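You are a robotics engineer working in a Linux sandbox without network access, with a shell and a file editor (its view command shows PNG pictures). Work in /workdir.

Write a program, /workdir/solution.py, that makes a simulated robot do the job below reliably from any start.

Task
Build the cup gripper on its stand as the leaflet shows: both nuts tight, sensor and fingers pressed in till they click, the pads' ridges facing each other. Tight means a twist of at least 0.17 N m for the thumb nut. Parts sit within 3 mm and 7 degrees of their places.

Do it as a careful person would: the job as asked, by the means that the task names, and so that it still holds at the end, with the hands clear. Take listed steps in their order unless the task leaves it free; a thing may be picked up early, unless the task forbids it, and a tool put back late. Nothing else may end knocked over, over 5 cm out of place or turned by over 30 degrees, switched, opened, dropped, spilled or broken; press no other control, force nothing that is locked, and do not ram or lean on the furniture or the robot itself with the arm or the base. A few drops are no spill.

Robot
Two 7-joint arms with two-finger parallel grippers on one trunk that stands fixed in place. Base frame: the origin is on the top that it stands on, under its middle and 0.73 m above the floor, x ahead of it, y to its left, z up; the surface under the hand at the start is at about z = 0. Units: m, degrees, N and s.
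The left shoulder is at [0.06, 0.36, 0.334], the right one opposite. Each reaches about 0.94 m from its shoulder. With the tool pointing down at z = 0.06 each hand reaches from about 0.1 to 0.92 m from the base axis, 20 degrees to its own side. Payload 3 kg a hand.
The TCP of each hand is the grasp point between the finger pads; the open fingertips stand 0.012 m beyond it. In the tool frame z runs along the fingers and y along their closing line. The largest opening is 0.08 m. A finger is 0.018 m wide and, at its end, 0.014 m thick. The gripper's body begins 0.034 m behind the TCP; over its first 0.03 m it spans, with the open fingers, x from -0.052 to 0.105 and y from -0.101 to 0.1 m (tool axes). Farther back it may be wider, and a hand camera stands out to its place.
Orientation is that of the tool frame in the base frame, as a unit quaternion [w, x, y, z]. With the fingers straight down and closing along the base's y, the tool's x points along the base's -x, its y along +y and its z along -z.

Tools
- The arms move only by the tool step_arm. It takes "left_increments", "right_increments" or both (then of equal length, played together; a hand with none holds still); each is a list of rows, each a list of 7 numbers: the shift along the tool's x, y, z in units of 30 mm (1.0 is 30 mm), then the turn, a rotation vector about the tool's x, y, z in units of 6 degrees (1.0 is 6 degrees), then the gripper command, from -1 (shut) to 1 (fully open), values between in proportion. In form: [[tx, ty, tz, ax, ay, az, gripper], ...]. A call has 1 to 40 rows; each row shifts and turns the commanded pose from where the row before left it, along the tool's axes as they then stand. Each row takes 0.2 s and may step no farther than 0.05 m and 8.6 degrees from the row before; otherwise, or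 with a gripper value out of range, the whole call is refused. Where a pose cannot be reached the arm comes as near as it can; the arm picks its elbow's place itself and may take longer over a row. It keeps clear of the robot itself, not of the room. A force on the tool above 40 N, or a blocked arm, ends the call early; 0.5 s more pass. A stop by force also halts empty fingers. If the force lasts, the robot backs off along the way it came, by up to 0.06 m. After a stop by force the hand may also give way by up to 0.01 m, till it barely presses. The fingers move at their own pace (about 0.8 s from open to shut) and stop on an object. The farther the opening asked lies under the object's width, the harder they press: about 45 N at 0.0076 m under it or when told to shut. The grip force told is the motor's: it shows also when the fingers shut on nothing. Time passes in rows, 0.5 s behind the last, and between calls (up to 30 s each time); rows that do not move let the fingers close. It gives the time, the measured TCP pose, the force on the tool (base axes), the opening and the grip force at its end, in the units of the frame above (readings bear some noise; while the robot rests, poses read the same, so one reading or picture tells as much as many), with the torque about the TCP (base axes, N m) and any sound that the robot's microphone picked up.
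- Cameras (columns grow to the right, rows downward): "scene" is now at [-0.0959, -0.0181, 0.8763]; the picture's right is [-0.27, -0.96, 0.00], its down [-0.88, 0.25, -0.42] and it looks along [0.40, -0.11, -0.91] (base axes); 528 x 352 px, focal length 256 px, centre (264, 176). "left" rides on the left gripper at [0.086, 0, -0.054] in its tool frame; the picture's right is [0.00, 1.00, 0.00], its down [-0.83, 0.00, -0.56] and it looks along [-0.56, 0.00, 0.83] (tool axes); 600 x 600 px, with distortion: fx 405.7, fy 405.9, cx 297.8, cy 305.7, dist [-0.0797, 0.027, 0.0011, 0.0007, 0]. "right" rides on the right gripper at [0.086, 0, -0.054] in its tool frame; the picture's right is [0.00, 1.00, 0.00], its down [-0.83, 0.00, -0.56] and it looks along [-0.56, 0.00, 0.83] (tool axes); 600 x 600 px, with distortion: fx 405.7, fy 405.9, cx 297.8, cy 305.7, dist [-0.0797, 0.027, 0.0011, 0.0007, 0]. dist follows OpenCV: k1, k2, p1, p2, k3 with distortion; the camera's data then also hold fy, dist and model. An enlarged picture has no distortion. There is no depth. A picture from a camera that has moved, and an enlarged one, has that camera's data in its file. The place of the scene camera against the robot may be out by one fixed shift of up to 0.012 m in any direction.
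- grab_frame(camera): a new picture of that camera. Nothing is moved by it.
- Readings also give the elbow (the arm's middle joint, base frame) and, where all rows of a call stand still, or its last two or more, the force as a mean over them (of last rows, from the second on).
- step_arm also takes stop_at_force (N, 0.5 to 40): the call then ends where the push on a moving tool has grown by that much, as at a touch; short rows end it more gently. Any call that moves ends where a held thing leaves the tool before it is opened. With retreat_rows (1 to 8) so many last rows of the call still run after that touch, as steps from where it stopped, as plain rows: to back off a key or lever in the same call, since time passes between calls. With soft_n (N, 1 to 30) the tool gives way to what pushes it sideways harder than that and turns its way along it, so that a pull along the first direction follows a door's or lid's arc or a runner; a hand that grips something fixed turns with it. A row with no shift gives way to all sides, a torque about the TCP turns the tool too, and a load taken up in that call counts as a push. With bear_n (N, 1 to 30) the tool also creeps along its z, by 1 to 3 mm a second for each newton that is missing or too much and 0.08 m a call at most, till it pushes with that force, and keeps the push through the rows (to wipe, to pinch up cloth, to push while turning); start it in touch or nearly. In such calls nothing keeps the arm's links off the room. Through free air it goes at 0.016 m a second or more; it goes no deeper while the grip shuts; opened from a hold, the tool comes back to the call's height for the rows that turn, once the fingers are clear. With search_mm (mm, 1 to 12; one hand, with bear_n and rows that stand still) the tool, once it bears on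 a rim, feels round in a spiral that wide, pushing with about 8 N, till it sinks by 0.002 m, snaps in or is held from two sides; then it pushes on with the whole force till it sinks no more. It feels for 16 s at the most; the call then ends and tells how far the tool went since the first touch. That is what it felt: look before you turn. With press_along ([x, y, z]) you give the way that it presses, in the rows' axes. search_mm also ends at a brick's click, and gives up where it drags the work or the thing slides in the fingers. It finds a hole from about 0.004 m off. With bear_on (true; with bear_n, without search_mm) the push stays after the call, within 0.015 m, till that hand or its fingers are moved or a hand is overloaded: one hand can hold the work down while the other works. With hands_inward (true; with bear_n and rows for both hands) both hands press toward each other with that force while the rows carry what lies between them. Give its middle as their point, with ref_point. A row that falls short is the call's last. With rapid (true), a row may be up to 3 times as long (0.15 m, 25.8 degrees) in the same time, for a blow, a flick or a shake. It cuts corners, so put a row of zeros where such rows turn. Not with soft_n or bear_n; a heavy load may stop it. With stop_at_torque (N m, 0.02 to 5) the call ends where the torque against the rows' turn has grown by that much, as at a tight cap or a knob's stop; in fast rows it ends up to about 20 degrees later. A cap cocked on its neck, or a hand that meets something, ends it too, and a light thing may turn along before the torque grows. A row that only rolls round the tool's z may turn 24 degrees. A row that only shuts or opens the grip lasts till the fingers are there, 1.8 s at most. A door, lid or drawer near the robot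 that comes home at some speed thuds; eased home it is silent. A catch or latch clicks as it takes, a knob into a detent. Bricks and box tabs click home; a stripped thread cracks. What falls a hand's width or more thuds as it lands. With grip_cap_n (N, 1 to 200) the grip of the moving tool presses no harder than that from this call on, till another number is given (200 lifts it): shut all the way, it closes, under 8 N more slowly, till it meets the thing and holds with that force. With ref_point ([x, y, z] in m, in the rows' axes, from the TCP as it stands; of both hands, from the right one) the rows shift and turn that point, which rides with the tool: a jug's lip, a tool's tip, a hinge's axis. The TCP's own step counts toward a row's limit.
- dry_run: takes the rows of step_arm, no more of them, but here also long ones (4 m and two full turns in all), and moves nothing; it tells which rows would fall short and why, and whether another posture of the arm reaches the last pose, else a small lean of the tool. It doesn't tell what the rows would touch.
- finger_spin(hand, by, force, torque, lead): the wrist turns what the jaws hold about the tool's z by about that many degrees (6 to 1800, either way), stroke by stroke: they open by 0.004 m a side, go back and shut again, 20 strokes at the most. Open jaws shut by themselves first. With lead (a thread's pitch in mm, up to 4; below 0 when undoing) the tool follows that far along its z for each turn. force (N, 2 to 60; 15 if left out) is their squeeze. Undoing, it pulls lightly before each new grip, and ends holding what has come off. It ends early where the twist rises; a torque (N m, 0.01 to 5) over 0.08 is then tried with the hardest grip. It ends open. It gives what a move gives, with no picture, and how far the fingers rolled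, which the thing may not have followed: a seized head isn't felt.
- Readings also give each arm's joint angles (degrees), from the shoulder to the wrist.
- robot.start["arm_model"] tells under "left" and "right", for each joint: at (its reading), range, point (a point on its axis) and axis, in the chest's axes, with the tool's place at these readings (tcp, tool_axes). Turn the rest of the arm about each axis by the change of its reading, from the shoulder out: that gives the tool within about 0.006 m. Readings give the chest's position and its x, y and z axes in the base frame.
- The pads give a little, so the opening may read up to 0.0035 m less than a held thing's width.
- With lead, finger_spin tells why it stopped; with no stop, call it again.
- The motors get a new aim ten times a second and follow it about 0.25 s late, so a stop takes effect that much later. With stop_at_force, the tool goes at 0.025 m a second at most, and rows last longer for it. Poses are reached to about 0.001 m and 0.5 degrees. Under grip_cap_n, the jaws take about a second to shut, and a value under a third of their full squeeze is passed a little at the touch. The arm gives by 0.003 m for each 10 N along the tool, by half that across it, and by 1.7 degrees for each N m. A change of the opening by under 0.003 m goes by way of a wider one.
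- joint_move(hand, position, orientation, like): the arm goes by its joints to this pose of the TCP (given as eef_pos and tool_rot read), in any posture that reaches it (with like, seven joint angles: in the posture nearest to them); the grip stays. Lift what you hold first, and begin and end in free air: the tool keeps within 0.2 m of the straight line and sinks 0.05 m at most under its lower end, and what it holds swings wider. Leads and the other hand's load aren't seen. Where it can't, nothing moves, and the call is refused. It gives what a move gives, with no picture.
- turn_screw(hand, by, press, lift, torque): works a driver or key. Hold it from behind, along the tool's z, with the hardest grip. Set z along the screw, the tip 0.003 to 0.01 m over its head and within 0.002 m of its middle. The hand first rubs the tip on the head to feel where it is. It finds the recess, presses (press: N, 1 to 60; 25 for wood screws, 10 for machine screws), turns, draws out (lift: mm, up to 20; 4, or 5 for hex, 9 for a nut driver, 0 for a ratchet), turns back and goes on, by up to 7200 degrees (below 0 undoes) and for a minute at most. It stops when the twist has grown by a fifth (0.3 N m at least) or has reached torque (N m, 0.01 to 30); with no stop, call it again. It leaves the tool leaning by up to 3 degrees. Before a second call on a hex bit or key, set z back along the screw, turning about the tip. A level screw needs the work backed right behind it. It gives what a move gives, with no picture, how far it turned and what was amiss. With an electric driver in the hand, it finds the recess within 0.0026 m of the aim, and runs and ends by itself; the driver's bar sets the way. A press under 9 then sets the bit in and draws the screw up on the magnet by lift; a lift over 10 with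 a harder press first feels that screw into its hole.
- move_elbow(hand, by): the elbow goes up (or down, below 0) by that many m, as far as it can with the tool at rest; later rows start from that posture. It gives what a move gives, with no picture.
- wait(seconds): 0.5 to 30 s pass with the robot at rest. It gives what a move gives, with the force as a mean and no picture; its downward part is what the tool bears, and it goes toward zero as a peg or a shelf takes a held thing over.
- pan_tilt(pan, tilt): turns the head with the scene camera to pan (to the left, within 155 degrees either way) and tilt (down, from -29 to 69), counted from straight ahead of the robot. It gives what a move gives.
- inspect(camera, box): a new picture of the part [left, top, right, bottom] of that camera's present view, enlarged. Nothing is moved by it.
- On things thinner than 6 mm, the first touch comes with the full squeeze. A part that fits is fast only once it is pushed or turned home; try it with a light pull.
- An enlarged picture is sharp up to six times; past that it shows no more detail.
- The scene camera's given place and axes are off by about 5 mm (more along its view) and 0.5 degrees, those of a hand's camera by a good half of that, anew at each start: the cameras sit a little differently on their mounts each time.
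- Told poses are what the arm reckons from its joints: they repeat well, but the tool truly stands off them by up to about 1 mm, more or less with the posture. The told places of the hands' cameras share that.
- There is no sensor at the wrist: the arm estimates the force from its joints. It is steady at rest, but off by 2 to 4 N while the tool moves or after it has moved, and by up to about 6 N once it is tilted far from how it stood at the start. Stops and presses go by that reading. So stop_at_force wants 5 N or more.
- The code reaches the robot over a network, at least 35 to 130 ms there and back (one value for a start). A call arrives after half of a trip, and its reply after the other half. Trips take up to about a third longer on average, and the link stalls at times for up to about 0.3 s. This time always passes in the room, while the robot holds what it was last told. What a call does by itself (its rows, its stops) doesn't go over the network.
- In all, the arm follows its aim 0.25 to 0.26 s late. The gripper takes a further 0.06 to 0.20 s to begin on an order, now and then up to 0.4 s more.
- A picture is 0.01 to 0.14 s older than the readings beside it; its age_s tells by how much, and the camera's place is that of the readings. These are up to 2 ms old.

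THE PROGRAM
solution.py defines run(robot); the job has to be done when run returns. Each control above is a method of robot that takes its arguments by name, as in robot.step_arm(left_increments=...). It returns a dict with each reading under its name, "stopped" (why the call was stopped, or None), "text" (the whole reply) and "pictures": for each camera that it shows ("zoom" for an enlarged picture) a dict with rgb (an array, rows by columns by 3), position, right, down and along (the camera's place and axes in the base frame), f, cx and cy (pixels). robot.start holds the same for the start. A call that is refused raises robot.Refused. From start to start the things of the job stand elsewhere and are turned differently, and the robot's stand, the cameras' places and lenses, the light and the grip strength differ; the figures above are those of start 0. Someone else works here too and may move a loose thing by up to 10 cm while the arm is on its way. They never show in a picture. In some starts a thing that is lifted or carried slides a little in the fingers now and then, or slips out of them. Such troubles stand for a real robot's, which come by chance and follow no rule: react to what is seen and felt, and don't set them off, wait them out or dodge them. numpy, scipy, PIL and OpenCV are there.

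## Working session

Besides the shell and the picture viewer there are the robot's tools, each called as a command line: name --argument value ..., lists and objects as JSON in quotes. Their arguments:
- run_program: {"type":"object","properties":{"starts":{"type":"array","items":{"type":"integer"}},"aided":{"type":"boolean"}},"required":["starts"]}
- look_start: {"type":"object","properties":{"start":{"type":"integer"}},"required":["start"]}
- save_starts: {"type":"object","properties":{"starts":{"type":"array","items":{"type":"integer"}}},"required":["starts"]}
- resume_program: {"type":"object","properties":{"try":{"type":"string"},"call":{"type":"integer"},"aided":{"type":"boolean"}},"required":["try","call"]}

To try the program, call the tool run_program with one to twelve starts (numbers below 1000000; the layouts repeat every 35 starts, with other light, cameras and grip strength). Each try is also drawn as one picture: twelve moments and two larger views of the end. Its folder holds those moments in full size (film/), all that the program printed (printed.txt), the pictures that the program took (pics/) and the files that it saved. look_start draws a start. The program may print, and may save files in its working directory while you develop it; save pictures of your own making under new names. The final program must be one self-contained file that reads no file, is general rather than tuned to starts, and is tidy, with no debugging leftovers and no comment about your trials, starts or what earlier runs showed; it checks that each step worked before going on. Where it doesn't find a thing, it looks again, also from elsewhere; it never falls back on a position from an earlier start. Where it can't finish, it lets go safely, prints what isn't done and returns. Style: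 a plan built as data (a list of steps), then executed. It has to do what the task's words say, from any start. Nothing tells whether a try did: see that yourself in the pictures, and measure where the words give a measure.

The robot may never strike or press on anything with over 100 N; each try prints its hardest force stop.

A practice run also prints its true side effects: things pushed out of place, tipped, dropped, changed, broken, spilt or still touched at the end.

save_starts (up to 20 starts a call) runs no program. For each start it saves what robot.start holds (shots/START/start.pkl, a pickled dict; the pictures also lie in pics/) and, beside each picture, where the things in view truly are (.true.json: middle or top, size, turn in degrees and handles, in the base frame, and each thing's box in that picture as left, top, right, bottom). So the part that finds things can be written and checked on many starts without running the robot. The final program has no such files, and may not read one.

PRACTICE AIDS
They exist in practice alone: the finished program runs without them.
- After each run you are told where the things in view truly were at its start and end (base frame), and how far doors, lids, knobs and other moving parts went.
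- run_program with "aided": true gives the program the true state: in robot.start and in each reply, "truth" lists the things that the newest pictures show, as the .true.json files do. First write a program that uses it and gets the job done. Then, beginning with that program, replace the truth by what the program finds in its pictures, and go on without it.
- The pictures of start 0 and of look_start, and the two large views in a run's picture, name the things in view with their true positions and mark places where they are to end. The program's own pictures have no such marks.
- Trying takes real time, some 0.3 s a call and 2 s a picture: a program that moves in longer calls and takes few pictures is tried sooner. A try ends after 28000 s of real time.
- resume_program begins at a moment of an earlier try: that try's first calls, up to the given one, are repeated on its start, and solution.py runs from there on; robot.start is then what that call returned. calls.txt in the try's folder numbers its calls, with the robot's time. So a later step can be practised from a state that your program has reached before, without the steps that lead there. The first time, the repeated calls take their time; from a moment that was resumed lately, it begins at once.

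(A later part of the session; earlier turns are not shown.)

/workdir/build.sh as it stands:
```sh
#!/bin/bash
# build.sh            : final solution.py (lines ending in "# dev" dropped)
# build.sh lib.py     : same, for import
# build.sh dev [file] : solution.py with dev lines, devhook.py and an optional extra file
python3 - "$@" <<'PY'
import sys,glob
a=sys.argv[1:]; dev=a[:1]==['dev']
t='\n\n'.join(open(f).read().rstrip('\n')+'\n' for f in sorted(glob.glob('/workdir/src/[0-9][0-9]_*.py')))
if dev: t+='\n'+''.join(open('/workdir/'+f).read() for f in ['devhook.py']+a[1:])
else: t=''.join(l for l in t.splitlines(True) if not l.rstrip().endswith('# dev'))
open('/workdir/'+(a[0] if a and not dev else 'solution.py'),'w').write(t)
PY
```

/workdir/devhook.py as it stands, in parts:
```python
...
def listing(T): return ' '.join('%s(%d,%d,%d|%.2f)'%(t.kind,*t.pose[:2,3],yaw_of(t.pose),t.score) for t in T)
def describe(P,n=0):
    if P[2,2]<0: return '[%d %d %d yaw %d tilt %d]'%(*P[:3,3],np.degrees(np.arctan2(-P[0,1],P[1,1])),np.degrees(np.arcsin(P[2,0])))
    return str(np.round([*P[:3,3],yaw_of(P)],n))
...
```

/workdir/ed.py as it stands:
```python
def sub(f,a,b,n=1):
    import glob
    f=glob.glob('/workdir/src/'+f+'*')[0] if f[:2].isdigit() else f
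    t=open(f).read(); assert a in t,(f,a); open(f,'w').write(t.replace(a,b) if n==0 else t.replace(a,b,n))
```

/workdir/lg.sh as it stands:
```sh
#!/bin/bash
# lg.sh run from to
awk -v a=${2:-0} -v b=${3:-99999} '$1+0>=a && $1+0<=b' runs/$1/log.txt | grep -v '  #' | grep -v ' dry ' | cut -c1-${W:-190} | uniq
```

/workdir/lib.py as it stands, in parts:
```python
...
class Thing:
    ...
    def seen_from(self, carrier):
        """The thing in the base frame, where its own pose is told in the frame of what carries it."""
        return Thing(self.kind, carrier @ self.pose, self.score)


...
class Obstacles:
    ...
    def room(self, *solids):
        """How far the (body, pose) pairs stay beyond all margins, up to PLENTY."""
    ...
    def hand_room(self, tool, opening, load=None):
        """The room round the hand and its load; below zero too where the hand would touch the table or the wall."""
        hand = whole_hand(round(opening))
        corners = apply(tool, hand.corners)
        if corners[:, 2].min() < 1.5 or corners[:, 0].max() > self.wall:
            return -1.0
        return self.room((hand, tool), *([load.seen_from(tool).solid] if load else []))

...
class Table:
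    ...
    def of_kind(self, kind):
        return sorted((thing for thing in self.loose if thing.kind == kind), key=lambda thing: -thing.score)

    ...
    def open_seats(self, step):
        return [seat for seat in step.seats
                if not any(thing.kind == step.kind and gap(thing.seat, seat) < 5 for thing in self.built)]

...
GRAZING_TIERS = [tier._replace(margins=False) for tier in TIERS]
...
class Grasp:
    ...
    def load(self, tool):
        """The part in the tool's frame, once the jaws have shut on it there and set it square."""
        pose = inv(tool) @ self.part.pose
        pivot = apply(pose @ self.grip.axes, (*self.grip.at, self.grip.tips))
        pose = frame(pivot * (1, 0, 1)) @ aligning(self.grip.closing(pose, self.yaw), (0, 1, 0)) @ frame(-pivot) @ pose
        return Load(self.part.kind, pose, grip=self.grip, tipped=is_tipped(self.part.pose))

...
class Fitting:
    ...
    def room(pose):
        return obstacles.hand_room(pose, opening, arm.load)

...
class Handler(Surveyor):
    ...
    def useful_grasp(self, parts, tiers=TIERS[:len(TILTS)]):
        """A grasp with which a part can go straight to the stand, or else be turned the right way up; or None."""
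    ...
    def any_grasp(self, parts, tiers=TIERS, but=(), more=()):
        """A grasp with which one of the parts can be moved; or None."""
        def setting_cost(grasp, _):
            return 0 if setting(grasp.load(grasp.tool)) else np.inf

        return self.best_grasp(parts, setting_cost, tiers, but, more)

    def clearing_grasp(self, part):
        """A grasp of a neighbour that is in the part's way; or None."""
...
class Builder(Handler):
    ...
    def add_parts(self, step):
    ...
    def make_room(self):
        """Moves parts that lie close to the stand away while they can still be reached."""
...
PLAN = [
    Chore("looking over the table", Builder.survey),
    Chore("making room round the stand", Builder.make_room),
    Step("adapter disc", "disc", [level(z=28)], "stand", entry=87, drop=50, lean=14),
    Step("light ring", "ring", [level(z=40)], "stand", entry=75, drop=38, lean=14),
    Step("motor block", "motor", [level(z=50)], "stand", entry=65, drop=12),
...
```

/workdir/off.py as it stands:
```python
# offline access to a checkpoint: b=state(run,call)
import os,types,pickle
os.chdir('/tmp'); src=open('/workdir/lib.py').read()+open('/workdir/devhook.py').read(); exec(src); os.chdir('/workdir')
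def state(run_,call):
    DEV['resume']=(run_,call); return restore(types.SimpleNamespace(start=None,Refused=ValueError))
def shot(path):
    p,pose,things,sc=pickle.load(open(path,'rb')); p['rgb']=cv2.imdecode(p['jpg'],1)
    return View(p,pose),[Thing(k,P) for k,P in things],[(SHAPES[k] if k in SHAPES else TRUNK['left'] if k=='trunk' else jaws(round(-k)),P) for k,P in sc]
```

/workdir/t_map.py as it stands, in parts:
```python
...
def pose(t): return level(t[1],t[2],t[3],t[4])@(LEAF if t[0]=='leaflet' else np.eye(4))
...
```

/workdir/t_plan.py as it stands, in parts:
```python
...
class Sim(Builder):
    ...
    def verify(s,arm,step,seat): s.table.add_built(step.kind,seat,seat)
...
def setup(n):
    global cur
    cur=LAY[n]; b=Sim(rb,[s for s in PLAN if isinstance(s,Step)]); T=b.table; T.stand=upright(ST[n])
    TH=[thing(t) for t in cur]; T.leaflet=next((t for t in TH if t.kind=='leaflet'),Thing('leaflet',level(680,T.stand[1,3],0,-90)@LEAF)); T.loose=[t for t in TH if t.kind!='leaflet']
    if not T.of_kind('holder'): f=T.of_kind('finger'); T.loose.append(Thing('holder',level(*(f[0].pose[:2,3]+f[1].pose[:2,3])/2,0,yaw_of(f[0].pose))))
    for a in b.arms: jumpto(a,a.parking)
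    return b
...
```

```bash
cd /workdir && for s in 396 398 404 406 409 410 415; do echo "== $s"; ./lg.sh 035_start$s | grep -E 'SETBACK|located|   stop |far|break|searched|shifted|EXTRA|missing' | grep -v "heard': 'snap" | cut -c1-170 | head -24; ./lg.sh 035_start$s | tail -1; done
```

```text
== 396
   9    EXTRA grab_frame {'taken': ''}
 160 missing []
 273   load far [ 0.07 -0.06  3.55 -0.15  0.22 -0.2 ] 0.91
 447    EXTRA step_arm {'the right tool went since the first touch': [0.0012, -0.0008, -0.0034]}
 447   searched [ 1.11 -0.13  5.83] [-3.2  2.1  0.1]
 464 SETBACK the slide is not between the fingers
 502   located slide(392,192,-134|0.74) [-0.  0.  1.  0.] 3 [440.37 149.63   0.   440.37 149.63 135.  ] 10
 857    EXTRA finger_spin {'fingers rolled': 50.0, 'strokes': 1}
 880    EXTRA finger_spin {'fingers rolled': 31.0, 'strokes': 2}
 927 SETBACK the nut slipped out
 967   located nut(263,-373,-179|0.76) [-0.  0. -1. 16.] 3 [ 284.47 -397.59    0.    284.47 -397.59  135.  ] 3
1202    EXTRA finger_spin {'fingers rolled': 50.0, 'strokes': 2}
1222    EXTRA finger_spin {'fingers rolled': 1.0, 'strokes': 2}
1277    EXTRA finger_spin {'fingers rolled': 1.0, 'strokes': 2}
1395    EXTRA step_arm {'heard': 'thud'}
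1395    stop right stopped in row 12 (right hand): the held thing left the tool; the commanded pose is now the measured one [ 279.19 -220.03   40.23   -0.34   -0.38  122.
1395 SETBACK the right hand was stopped on its way
1410   located finger(536,-359,-22|0.73) [ 1.   -0.   -0.07  8.63] 3 [ 500.95 -321.96    0.    500.95 -321.96  135.  ] 3
1562    stop right stopped in row 7 (right hand): the force on the tool changed by as much as was asked; the commanded pose now l [ 0.66  0.4  -0.55  0.28 -0.16  0.24]
1640 end 1298
== 398
   9    EXTRA grab_frame {'taken': ''}
 163 missing []
 633    stop right stopped in row 5 (right hand): the force on the tool changed by as much as was asked; the commanded pose now l [-0.36  0.04 -2.92  0.3  -0.13  0.43]
 754    EXTRA finger_spin {'fingers rolled': 2.0, 'strokes': 2}
 914    EXTRA finger_spin {'fingers rolled': 22.0, 'strokes': 2}
 951    EXTRA finger_spin {'fingers rolled': 0.0, 'strokes': 2}
1264 end 982
== 404
   9    EXTRA grab_frame {'taken': ''}
 161 missing []
 203    stop right stopped in row 3 (right hand): the force on the tool changed by as much as was asked; the commanded pose now l [-0.72 -0.25 -8.42  0.11  0.04 -0.03]
 359    stop left stopped in row 7 (left hand): the force on the tool changed by as much as was asked; the commanded pose now li [ 1.11  0.23 -1.05 -0.14 -0.04 -0.15]
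 536    EXTRA step_arm {'the right tool went since the first touch': [-0.0009, -0.002, -0.0031]}
 536   searched [-0.36 -1.42  4.76] [0.6 0.8 0.5]
 991    EXTRA finger_spin {'fingers rolled': 1.0, 'strokes': 2}
1171    EXTRA finger_spin {'fingers rolled': 0.0, 'strokes': 2}
1223    EXTRA finger_spin {'fingers rolled': 1.0, 'strokes': 2}
1467 end 1098
== 406
   9    EXTRA grab_frame {'taken': ''}
 159 missing []
 189 SETBACK the disc is not between the fingers
 231   located disc(176,261,51|0.59) [ 0.   0.   1.  -0.3] 3 [149.85 182.62   0.   149.85 182.62 135.  ] 4
 258   located disc(175,261,51|0.86) [ 0.   0.   1.  -0.3] 2 [173.07 265.77   0.   241.19 202.85 135.  ] 2
 429    stop right time: 429.6
 429 SETBACK the right hand was stopped on its way
 454    stop right stopped in row 4 (right hand): the held thing left the tool; the commanded pose is now the measured one [-0.13 -0.09 -0.77  0.11  0.01  0.24]
 454 SETBACK the motor did not come up
 457    stop right time: 457.3
 457   break out right [272 338 112 yaw -165 tilt 0] [ 30.1  76.   71.7  76.3 -71.6  76.1 -92.5]
 459    stop right time: 459.7
 517   located motor(282,327,-108|0.92) [-0.  -0.   1.  -0.3] 3 [272.44 338.19   0.   272.44 338.19 135.  ] 3
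 754    stop right stopped in row 7 (right hand): the force on the tool changed by as much as was asked; the commanded pose now l [ 0.05  0.21 -0.62 -0.02 -0.11  0.03]
 860   load far [ 1.27  0.04 -0.87  0.04  0.9  -0.02] 0.93
 877 SETBACK not in seat
 892   located stop(359,-19,91|0.76) [ 0.02  0.    1.   88.14] 3 [359.9  -22.24   0.   359.9  -22.24 135.  ] 2
1001   load far [ 0.53 -0.07 -0.61  0.02  2.9   0.  ] 0.94
1043   load far [-0.4   0.05  6.16  0.02 -0.22 -0.06] 0.87
1210    EXTRA finger_spin {'fingers rolled': 17.0, 'strokes': 2}
1374    EXTRA finger_spin {'fingers rolled': 21.0, 'strokes': 2}
1413    EXTRA finger_spin {'fingers rolled': 22.0, 'strokes': 2}
1522   load far [-0.36 -0.01 19.45 -0.08 -0.26  0.13] 0.9
1676 end 1260
== 409
  10    EXTRA grab_frame {'taken': ''}
 153 missing []
 194    stop right stopped in row 7 (right hand): the force on the tool changed by as much as was asked; the commanded pose now l [-0.52 -0.26 -1.02  0.23 -0.03  0.06]
 244    stop right stopped in row 7 (right hand): the force on the tool changed by as much as was asked; the commanded pose now l [-0.14  0.05 -0.73  0.35  0.03 -0.13]
 518   load far [-0.1  -0.02  2.78 -0.25 -0.12  0.01] 0.76
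 757 SETBACK the stop is not between the fingers
 783   located stop(498,30,-148|0.86) [ 0. -0.  1.  0.] 3 [435.42  39.1    0.   435.42  39.1  135.  ] 6
 862   load far [-0.37  0.04  2.72  0.01 -0.99  0.06] 0.93
 904    stop left stopped in row 5 (left hand): the force on the tool changed by as much as was asked; the commanded pose now li [ 0.01 -0.2  -3.19  0.17  0.04  0.1 ]
1019    EXTRA finger_spin {'fingers rolled': 1.0, 'strokes': 2}
1094    stop right stopped in row 7 (right hand): the force on the tool changed by as much as was asked; the commanded pose now l [-0.45  0.34 -1.95 -0.21 -0.48  0.14]
1250    EXTRA finger_spin {'fingers rolled': 25.0, 'strokes': 2}
1301    EXTRA finger_spin {'fingers rolled': 0.0, 'strokes': 2}
1413   load far [-0.53 -0.03 -0.   -0.05 -0.9   0.02] 0.88
1533   shifted 1.6 [ 1.  -0.4 -0.3] [-0.5 -0.3 -1.4]
1553 end 1158
== 410
   9    EXTRA grab_frame {'taken': ''}
 165 missing []
 383   load far [-0.03 -0.01  3.23 -0.18 -0.1   0.06] 0.85
 457    EXTRA step_arm {'the left tool went since the first touch': [-0.0014, 0.0007, -0.0036]}
 457   searched [-1.47  0.52  5.32] [ 2.5 -2.4 -0.3]
 586   break out right [268 372 100 yaw -154 tilt -12] [  46.    79.9   64.6   48.3  -54.4   83.7 -116.9]
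 593    EXTRA step_arm {'heard': 'thud'}
 593    stop right stopped in row 3 (right hand): the held thing left the tool; the commanded pose is now the measured one [ 7.28 -0.35 34.23  0.06  0.24  0.27]
 601    stop right time: 601.5
 614 SETBACK the stop slipped out
 645   located stop(407,11,-90|0.00) [-0.41  0.18  0.89 11.09] 3 [414.87  23.14   0.   414.87  23.14 135.  ] 1
 675   located stop(263,371,-155|0.64) [-0. -0.  1.  0.] 3 [251.12 392.79   0.   390.35 145.29 135.  ] 3
 750    stop right time: 750.9
 750 SETBACK the right hand was stopped on its way
 754    stop right time: 754.8
 754   break out right [284 361 131 yaw -155 tilt 0] [  33.8   84.    82.3   65.9  -81.2   85.7 -105.5]
 757    stop right time: 757.7
 796    stop right time: 796.7
 796 SETBACK the right hand was stopped on its way
1031    EXTRA finger_spin {'fingers rolled': 2.0, 'strokes': 2}
1246    EXTRA finger_spin {'fingers rolled': 2.0, 'strokes': 2}
1301    EXTRA finger_spin {'fingers rolled': 12.0, 'strokes': 2}
1306    stop right stopped in row 4 (right hand): the force on the tool passed its limit at 40 N (the readings are from after the [  0.29  -0.1   -0.81  -0.27   0.04 -80.
1551 end 1100
== 415
   9    EXTRA grab_frame {'taken': ''}
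 160 missing ['finger']
 255    stop left stopped in row 8 (left hand): the force on the tool changed by as much as was asked; the commanded pose now li [ 0.18 -0.45 -0.48 -0.08 -0.12  0.33]
 443    EXTRA step_arm {'the right tool went since the first touch': [0.0001, -0.0019, -0.003]}
 443   searched [ 0.32 -1.74  5.67] [-1.7  0.5  1.6]
 587 SETBACK not in seat
 605   located stop(360,-23,88|0.77) [-0.01 -0.01  1.   88.04] 3 [360.11 -22.64   0.   360.11 -22.64 135.  ] 3
 698    stop left stopped in row 4 (left hand): the held thing left the tool; the commanded pose is now the measured one [-0.6   0.01  0.04 -0.   -0.   -0.14]
 698 SETBACK the cover did not come up
 719   located cover(618,355,178|0.80) [-0.  0.  1.  0.] 3 [619.06 354.56   0.   619.06 354.56 135.  ] 8
 744   load far [-0.97  0.03  0.4   0.05  0.45  0.05] 0.91
 940    EXTRA finger_spin {'fingers rolled': 2.0, 'strokes': 2}
1101    EXTRA finger_spin {'fingers rolled': 25.0, 'strokes': 2}
1139    EXTRA finger_spin {'fingers rolled': 2.0, 'strokes': 2}
1352   shifted 1.6 [ 1.3  0.6 -0.6] [ 0.  -1.  -0.4]
1368 end 1050
```

```bash
cd /workdir && W=230 ./lg.sh 035_start410 555 830 | head -70; echo; W=230 ./lg.sh 035_start410 1285 1325 | head -30; grep -E '^ *(1290|129.|130.|131.) ' runs/035_start410/log.txt | cut -c1-150 | tail -22
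```

```text
 555 == checkpoint lowered call 401
 560   seat [ 7.36 -0.21  0.48 -0.04  0.04 -0.28] 0.66 stand [359.92 -49.74  -0.08  90.14]
 560 == checkpoint stop call 406
 560 grasp right stop(251,365,28|0.64) [254 366 26 yaw -151 tilt -12] 0 34.0 102
 579   close 0.99 [-0.3  -0.05 -0.32 -0.   -0.    0.15] 0.98
 582   took shut [-1.03  0.15  0.01 -0.   -0.   -0.78] w 19.7 bias [ 0.52  0.02  0.18  0.08 -0.17  0.03] 0.8
 586   load [-0.07 -0.    0.02  0.08  0.11 -0.06] 0.85
 586   fitting [ 72.   0.  88. 180.] 0.0 13
 586   break out right [268 372 100 yaw -154 tilt -12] [  46.    79.9   64.6   48.3  -54.4   83.7 -116.9]
 593    EXTRA step_arm {'heard': 'thud'}
 593    stop right stopped in row 3 (right hand): the held thing left the tool; the commanded pose is now the measured one [ 7.28 -0.35 34.23  0.06  0.24  0.27]
 601    stop right time: 601.5
 614 SETBACK the stop slipped out
 645   located stop(407,11,-90|0.00) [-0.41  0.18  0.89 11.09] 3 [414.87  23.14   0.   414.87  23.14 135.  ] 1
 675   located stop(263,371,-155|0.64) [-0. -0.  1.  0.] 3 [251.12 392.79   0.   390.35 145.29 135.  ] 3
 675 == checkpoint stop call 481
 675 grasp left stop(522,166,77|0.62) [521 162 27 yaw -102 tilt 24] 0 34.0 89
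 691   close 0.98 [-0.04  0.1   0.42 -0.    0.   -0.18] 0.97
 694   took shut [ 0.28 -0.06  0.01 -0.    0.    0.15] w 19.7 bias [-0.37 -0.    0.4  -0.04  0.51  0.04] 0.93
 697   load [-0.01  0.01  0.04  0.07 -0.16 -0.05] 0.93
 697   fitting [-72.   0.  88. 180.] 0.0 24
 703   load [-0.04  0.    0.07  0.06 -0.15 -0.02] 0.98
 707   load [ 0.26  0.01 -0.18  0.06  0.22 -0.02] 0.89
 707   sight rail [360.25 -49.11  -0.19  90.1 ] off seat [ 0.14 -0.24 -0.11] 0.43
 708    miss [0.28 0.13 0.37]
 710   entered [-0.82 -0.17  5.57] [ 2.6 -1.1  0.3]
 711   lowered [-0.02  0.33  0.67] [ 2.4 -1.6  0.8]
 712 == checkpoint lowered call 512
 717   seat [-0.28  0.16  0.11 -0.01 -0.05 -0.1 ] 0.74 stand [360.19 -49.12  -0.    89.96]
 717 == checkpoint stop call 517
 717 grasp right stop(263,371,-155|2.00) [265 372 24 yaw -155 tilt 0] 0 34.0 122
 750    stop right time: 750.9
 750 SETBACK the right hand was stopped on its way
 754    stop right time: 754.8
 754 == checkpoint stop call 531
 754 grasp right stop(263,371,-155|2.00) [265 372 24 yaw -155 tilt 0] 0 34.0 99
 754   break out right [284 361 131 yaw -155 tilt 0] [  33.8   84.    82.3   65.9  -81.2   85.7 -105.5]
 757    stop right time: 757.7
 796    stop right time: 796.7
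 796 SETBACK the right hand was stopped on its way
 800 == checkpoint stop call 546
 800 grasp right stop(263,371,-155|2.00) [265 372 24 yaw -155 tilt 0] 0 34.0 99
 800 grasp right stop(263,371,-155|2.00) [261 370 26 yaw -155 tilt -12] 0 34.0 95
 816   close 0.99 [ 0.04  0.04 -0.04  0.    0.    0.09] 0.98
 819   took shut [ 1.12  0.03  0.02 -0.   -0.    1.63] w 19.7 bias [-0.61  0.01  0.2   0.05  0.32 -0.04] 0.89
 823   load [-0.06 -0.03  0.03 -0.04  0.04  0.03] 0.81
 823   fitting [72.  0. 88. -0.] 0.0 13
 829   load [ 0.02 -0.02  0.01 -0.06  0.13  0.03] 0.91

1301    EXTRA finger_spin {'fingers rolled': 12.0, 'strokes': 2}
1301   spin the twist at the wrist rose to the torque asked for 12.0
1306    stop right stopped in row 4 (right hand): the force on the tool passed its limit at 40 N (the readings are from after the [  0.29  -0.1   -0.81  -0.27   0.04 -80.36]
1310 == checkpoint sensor call 908
1310 grasp right sensor(521,-417,0|0.73) [521 -417 25 yaw 90 tilt 0] 0 28.0 53
1323   close 0.65 [-0.02  0.25 -0.32  0.   -0.   -0.  ] 0.91
1325   took shut [-0.   -0.03 -0.    0.    0.    0.  ] w 13.2 bias [ 0.09  0.5  -0.01  0.84 -0.13 -0.  ] 0.88
 129    # err right 33 [ 0.54 -0.07 -0.8 ] [-1.   1.3 -1.1]
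 129    # joints right [ 21.5  -4.5  23.8 147.5   2.8  36.5  -1.5]
 131    # o021_stand_stand
1301    EXTRA finger_spin {'fingers rolled': 12.0, 'strokes': 2}
1301   spin the twist at the wrist rose to the torque asked for 12.0
1302    # err right 0 [0. 0. 0.] [-0.5  0.6  0.2]
1303    # err right 1 [ 0.22 -0.35 -0.69] [-2.   0.5 -3.5]
1304    # err right 0 [ 0.22 -0.25  0.61] [-2.8 -1.2 -0.1]
1306    stop right stopped in row 4 (right hand): the force on the tool passed its limit at 40 N (the readings are from after the [  0.29  -0.1   -0.8
1307    # err right 0 [ 0.   0.  -0.1] [-0.7 -1.8 -2.1]
1308    # err right 0 [-0.08 -0.65 -0.39] [-1.8 -0.3 -2.5]
1309    # err right 15 [-0.18 -0.05 -0.19] [-0.7 -1.1 -2.3]
1310    # err right 50 [-0.51  0.27  0.59] [-0.7 -1.6 -2.5]
1310 == checkpoint sensor call 908
1310 grasp right sensor(521,-417,0|0.73) [521 -417 25 yaw 90 tilt 0] 0 28.0 53
1315    # err right 430 [-2.37 -1.39  0.11] [-2.2  1.9 -2.4]
1315    # joints right [ -6.2  12.5  -1.  144.7   0.7  22.5 -97.2]
1316    # o176_round_
1316    # o177_first_sensor
1318    # err right 20 [-1.11 -0.46  0.29] [-2.8 -1.3 -3.3]
```

```bash
cd /workdir && W=230 ./lg.sh 035_start406 405 560 | head -40; W=200 ./lg.sh 035_start406 850 895 | head -30;  W=200 ./lg.sh 035_start415 570 606 | head -30
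```

```text
 429    stop right time: 429.6
 429 SETBACK the right hand was stopped on its way
 433 == checkpoint motor call 287
 433 grasp right motor(273,338,58|0.73) [273 338 31 yaw -166 tilt 0] 0 72.0 84
 447   close 0.98 [ 0.02  0.11 -0.25  0.    0.   -0.09] 0.97
 450   took shut [ 0.06 -0.11  0.02  0.    0.    0.12] w 57.7 bias [-0.02  0.02  0.03  0.15  0.12  0.06] 0.96
 454    stop right stopped in row 4 (right hand): the held thing left the tool; the commanded pose is now the measured one [-0.13 -0.09 -0.77  0.11  0.01  0.24]
 454 SETBACK the motor did not come up
 457    stop right time: 457.3
 457   break out right [272 338 112 yaw -165 tilt 0] [ 30.1  76.   71.7  76.3 -71.6  76.1 -92.5]
 459    stop right time: 459.7
 517   located motor(282,327,-108|0.92) [-0.  -0.   1.  -0.3] 3 [272.44 338.19   0.   272.44 338.19 135.  ] 3
 517 == checkpoint motor call 336
 517 grasp right motor(282,327,-108|2.00) [282 327 31 yaw -153 tilt 0] 0 72.0 101
 554   close 0.98 [ 0.06  0.12  0.26 -0.   -0.   -0.19] 0.97
 557   took shut [ 0.06 -0.05 -0.    0.    0.   -0.47] w 57.7 bias [ 0.06 -0.04 -0.03 -0.07 -0.12  0.1 ] 0.97
 851   load [ 0.22  0.02 -0.14  0.03  0.12 -0.03] 0.99
 851   fitting [-72.   0.  88.   0.] 0.0 0
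 856   load [ 0.09  0.09 -0.06  0.01  0.11 -0.04] 0.87
 860   load [ 0.43 -0.01 -0.31  0.01  0.41  0.  ] 0.77
 860   load far [ 1.27  0.04 -0.87  0.04  0.9  -0.02] 0.93
 861   fitting [-72.   0.  88.   0.] 0.0 1
 864   load [ 0.03  0.07 -0.03  0.02 -0.19 -0.03] 0.93
 867   load [ 0.23  0.02 -0.15 -0.01  0.1  -0.  ] 0.96
 867   sight rail [360.07  50.6   -0.24  89.9 ] off seat [0.06 0.23 0.09] 0.54
 868    miss [0.06 0.32 0.06]
 870   entered [0.46 0.22 6.36] [-1.3 -1.8  1.9]
 871   lowered [0.36 0.12 0.16] [ 1.1 -0.8  3.3]
 872 == checkpoint lowered call 632
 877   seat [-0.12 -0.17  0.1   0.03 -0.01  0.39] 0.53 stand [360.06  50.26  -0.22  89.89]
 877 SETBACK not in seat
 892   located stop(359,-19,91|0.76) [ 0.02  0.    1.   88.14] 3 [359.9  -22.24   0.   359.9  -22.24 135.  ] 2
 892 == checkpoint stop call 655
 892 grasp right stop(359,-19,91|2.00) [360 -22 112 yaw 91 tilt 0] 0 25.0 108
 573   load [-0.33  0.    0.2  -0.07  0.13  0.07] 0.98
 577   load [ 0.34  0.02 -0.11 -0.04 -0.13  0.03] 0.95
 577   sight rail [359.88  49.45  -0.18  90.1 ] off seat [-0.27 -0.27 -0.16] 0.93
 578    miss [-0.23  0.62  0.06]
 580   entered [ 0.37 -0.38  6.26] [-0.9  1.6 -2.4]
 582   lowered [ 0.17 -0.28  0.36] [ 2.2  2.  -0.6]
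 583 == checkpoint lowered call 445
 587   seat [ 0.09 -0.06  0.14  0.03  0.03 -0.14] 0.48 stand [359.97  49.86  -0.01  90.04]
 587 SETBACK not in seat
 605   located stop(360,-23,88|0.77) [-0.01 -0.01  1.   88.04] 3 [360.11 -22.64   0.   360.11 -22.64 135.  ] 3
 605 == checkpoint stop call 465
 605 grasp right stop(217,267,133|0.94) [216 268 26 yaw 133 tilt -12] 0 34.0 111
```

```bash
cd /workdir && export OMP_NUM_THREADS=1 && python t_tidy.py 1 2>&1 | tail -8; awk 'length>120 && !/# dev/' src/[0-9]*.py
```

```text
unused top run
unused attr stray 954
unused local limbs spacing
unused local limbs eye
2629 lines; >120: 3 max 122
1542 121                                           and obstacles.room(load.seen_from(pose).solid) > touching for pose in path[1:])
2000 122         obstacles = functools.lru_cache(lambda arm, part, margins: self.table.obstacles(arm, [part, *but], more, margins))
2484 121                     or next(filter(None, map(self.clearing_grasp, parts)), None) or self.any_grasp(parts, GRAZING_TIERS))
                                          and obstacles.room(load.seen_from(pose).solid) > touching for pose in path[1:])
        obstacles = functools.lru_cache(lambda arm, part, margins: self.table.obstacles(arm, [part, *but], more, margins))
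                    or next(filter(None, map(self.clearing_grasp, parts)), None) or self.any_grasp(parts, GRAZING_TIERS))
```

```bash
cd /workdir && export OMP_NUM_THREADS=1 && python - <<'E'
from ed import sub
sub('60',"""        return self.cost < np.inf and all(obstacles.hand_room(pose, self.grip.width) > -1
                                          and obstacles.room(load.seen_from(pose).solid) > touching for pose in path[1:])
""","""        return self.cost < np.inf and all(obstacles.room(load.seen_from(pose).solid) > touching
                                          and obstacles.hand_room(pose, self.grip.width) > -1 for pose in path[1:])
""")
sub('72','''        obstacles = functools.lru_cache(lambda arm, part, margins: self.table.obstacles(arm, [part, *but], more, margins))
''','''        @functools.lru_cache
        def obstacles(arm, part, margins):
            return self.table.obstacles(arm, [part, *but], more, margins)

''')
sub('75','''            return (self.useful_grasp(parts) or self.any_grasp(parts)
                    or next(filter(None, map(self.clearing_grasp, parts)), None) or self.any_grasp(parts, GRAZING_TIERS))''','''            return (self.useful_grasp(parts) or self.any_grasp(parts)
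                    or next(filter(None, map(self.clearing_grasp, parts)), None)
                    or self.any_grasp(parts, GRAZING_TIERS))''')
E
./build.sh lib.py; python t_tidy.py 1 | tail -2; (timeout 500 python t_plan.py 31 32 34 0 2 6 7 12 > /tmp/a0.txt 2>&1 &  timeout 500 python t_plan.py 14 18 20 27 23 5 15 22 > /tmp/a1.txt 2>&1; wait); cat /tmp/a0.txt /tmp/a1.txt | cut -c1-260; cat x.py
```

```text
unused local limbs eye
2633 lines; >120: 0 max 120
31 34s PUT disc(117,227)r t22 s0->(290,-60) z1.0
32 32s ring(207,370)l t45 s0 | PUT ring(207,370)l t45 s0->(260,150) z1.0
34 46s PUT stop(347,167)r t12 s0->(410,240) z1.0 | PUT stop(294,107)r t12 s0->(500,210) z1.0 | PUT ring(298,444)r t24 s0->(350,360) z1.0 | PUT rail(454,44)r t0 s0->(200,180) z1.0
0 42s slide(258,-245)r t56 s0 | PUT slide(258,-245)r t56 s0->(260,30) z1.0 | sensor(239,-469)r t36 s0 | pad(73,-479)r t56 s0 | PUT pad(73,-479)r t56 s0->(320,60) z1.0
2 29s PUT slide(389,-170)r t12 s0->(350,-240) z1.0
6 17s PUT pinion(341,151)r t0 s0->(290,240) z1.0 | stop(233,461)l t45 s0 | PUT stop(233,461)l t45 s0->(290,240) z1.0 | nut(115,-233)r t45 s0 | PUT nut(115,-233)r t45 s0->(290,-210) z1.0 | pad(175,-275)l t45 s0 | PUT pad(175,-275)l t45 s0->(290,-240) z1.0
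7 14s PUT stop(420,-156)r t0 s0->(440,150) z1.0 | PUT rail(592,226)r t0 s0->(530,210) z1.0
12 25s PUT sensor(407,-112)l t0 s0->(350,60) z1.0 | PUT slide(429,-234)r t12 s0->(470,29) z1.0 | PUT nut(288,-200)l t12 s0->(440,30) z1.0
14 23s PUT nut(343,-33)r t0 s0->(410,-150) z1.0 | PUT rail(261,59)r t0 s0->(290,240) z1.0 | PUT cover(502,160)l t0 s0->(470,240) z1.0 | pad(99,-200)r t45 s0 | PUT pad(99,-200)r t45 s0->(290,-180) z1.0
18 34s PUT stop(358,152)r t0 s0->(470,270) z1.0 | PUT slide(337,-83)l t24 s0->(320,-150) z1.0 | PUT sensor(470,-208)l t0 s0->(410,270) z0.0 | sensor(399,258)l t45 s0 | perched drop 5 lean 45
20 11s PUT rail(170,200)r t12 s0->(200,120) z1.0 | sensor(525,-407)r t45 s0 | perched drop 5 lean 45
27 10s PUT stop(527,280)l t12 s0->(410,360) z1.0 | PUT cover(486,159)l t12 s0->(290,-60) z1.0
23 35s PUT stop(479,180)l t12 s0->(350,-60) z1.0 | PUT nut(521,108)r t12 s0->(350,-60) z1.0
5 31s PUT nut(427,106)r t12 s0->(560,-150) z1.0
15 30s PUT pinion(378,254)r t0 s0->(350,-120) z1.0 | PUT disc(130,219)r t22 s0->(230,-60) z1.0 | PUT slide(128,3)r t0 s0->(200,0) z1.0
22 34s PUT ring(81,138)r t24 s0->(500,-120) z1.0 | !end stops: no way to take the part was found | FAIL end stops  | PUT nut(272,56)r t12 s0->(290,240) z1.0 | PUT pad(270,1)r t12 s0->(200,-90) z1.0
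DEV.update(fast=False,keep=False,most=40)
```

```bash
cd /workdir && export OMP_NUM_THREADS=1 && cat build.sh; cat > t22.py <<'E'
from t_plan import *
b=setup(22); T=b.table
print(listing(T.loose)); print(T.stand[:2,3], T.leaflet.pose[:2,3])
for step in PLAN[1:]:
    if step.name=='end stops': break
    if isinstance(step,Step):
        while len(T.of_kind(step.kind))<len(T.open_seats(step)): b.verify(None,step,T.open_seats(step)[0])
    b.make_room() if 'room' in step.name else b.add_parts(step)
print(out); print(listing(T.loose))
for p in T.of_kind('stop'):
    for name,f in [('useful',lambda:b.useful_grasp([p])),('any',lambda:b.any_grasp([p])),('clear',lambda:b.clearing_grasp(p)),('graze',lambda:b.any_grasp([p],GRAZING_TIERS))]:
        t0=time.time(); g=f(); print(listing([p]),name, g and (g.arm.name,g.part.kind,describe(g.tool),g.skew,g.opening,round(g.cost)), round(time.time()-t0,1))
import builtins
def tr(*a): print(*a)
import off; off.trace=tr
try: b.add_parts(step)
except Setback as e: print(e)
print(out)
E
python t22.py 2>&1 | cut -c1-700 | head -50
```

```text
#!/bin/bash
# build.sh            : final solution.py (lines ending in "# dev" dropped)
# build.sh lib.py     : same, for import
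# build.sh dev [file] : solution.py with dev lines, devhook.py and an optional extra file
python3 - "$@" <<'PY'
import sys,glob
a=sys.argv[1:]; dev=a[:1]==['dev']
t='\n\n'.join(open(f).read().rstrip('\n')+'\n' for f in sorted(glob.glob('/workdir/src/[0-9][0-9]_*.py')))
if dev: t+='\n'+''.join(open('/workdir/'+f).read() for f in ['devhook.py']+a[1:])
else: t=''.join(l for l in t.splitlines(True) if not l.rstrip().endswith('# dev'))
open('/workdir/'+(a[0] if a and not dev else 'solution.py'),'w').write(t)
PY
disc(136,28,-165|0.80) ring(81,138,95|0.80) motor(254,294,-91|0.80) rail(384,245,-71|0.80) cover(379,465,164|0.80) pinion(478,256,-163|0.80) slide(233,155,-28|0.80) stop(436,376,-75|0.80) pad(244,-126,52|0.80) slide(298,-289,-81|0.80) stop(622,262,49|0.80) pad(270,1,141|0.80) nut(519,-308,21|0.80) finger(354,-99,-71|0.80) nut(272,56,105|0.80) finger(394,-217,-71|0.80) holder(374,-158,-71|0.00)
[360.49  52.38] [680.    52.38]
['PUT ring(81,138)r t24 s0->(500,-120) z1.0']
cover(379,465,164|0.80) stop(436,376,-75|0.80) pad(244,-126,52|0.80) stop(622,262,49|0.80) pad(270,1,141|0.80) nut(519,-308,21|0.80) finger(354,-99,-71|0.80) nut(272,56,105|0.80) finger(394,-217,-71|0.80) holder(374,-158,-71|0.00)
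stop(436,376,-75|0.80) useful ('left', 'stop', '[436 373 24 yaw -75 tilt 0]', 0, np.float64(34.0), 74) 0.1
stop(436,376,-75|0.80) any ('left', 'stop', '[436 376 17 yaw -75 tilt 0]', 0, np.float64(34.0), 72) 0.0
stop(436,376,-75|0.80) clear None 0.0
stop(436,376,-75|0.80) graze ('left', 'stop', '[436 376 17 yaw -75 tilt 0]', 0, np.float64(34.0), 72) 0.0
stop(622,262,49|0.80) useful None 0.5
stop(622,262,49|0.80) any None 1.4
stop(622,262,49|0.80) clear None 1.4
stop(622,262,49|0.80) graze None 1.4
no way to take the part was found
['PUT ring(81,138)r t24 s0->(500,-120) z1.0', '!end stops: no way to take the part was found']
```

```bash
cd /workdir && ls -d runs/*_start57 runs/*_start22; for d in runs/*_start57; do grep -E 'leaflet|grasp.*stop|end ' $d/log.txt | cut -c1-160 | head; done
```

```text
runs/009_start22
runs/026_start22
runs/028_start22
runs/029_start57
 154 leaflet [637.66 -21.84] [ 1.39 -0.05  0.83  0.   -0.55 -0.  ]
 575 grasp left stop(438,375,105|0.72) [438 373 24 yaw -74 tilt 0] 0 34.0 60
 611 grasp left stop(622,260,-132|0.84) [625 263 27 yaw 47 tilt 36] 0 34.0 103
 649 grasp left stop(560,270,-129|0.60) [558 268 24 yaw 50 tilt 0] 0 34.0 57
 685 grasp right stop(500,270,-99|0.60) [500 272 24 yaw 80 tilt 0] 0 34.0 79
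2515 end 1707
```

```bash
cd /workdir && rm -rf src_v11 && cp -r src src_v11 && ./build.sh dev x.py && df -h /workdir | tail -1
```

```text
/dev/vda        252G   12G   70G  14% /
```

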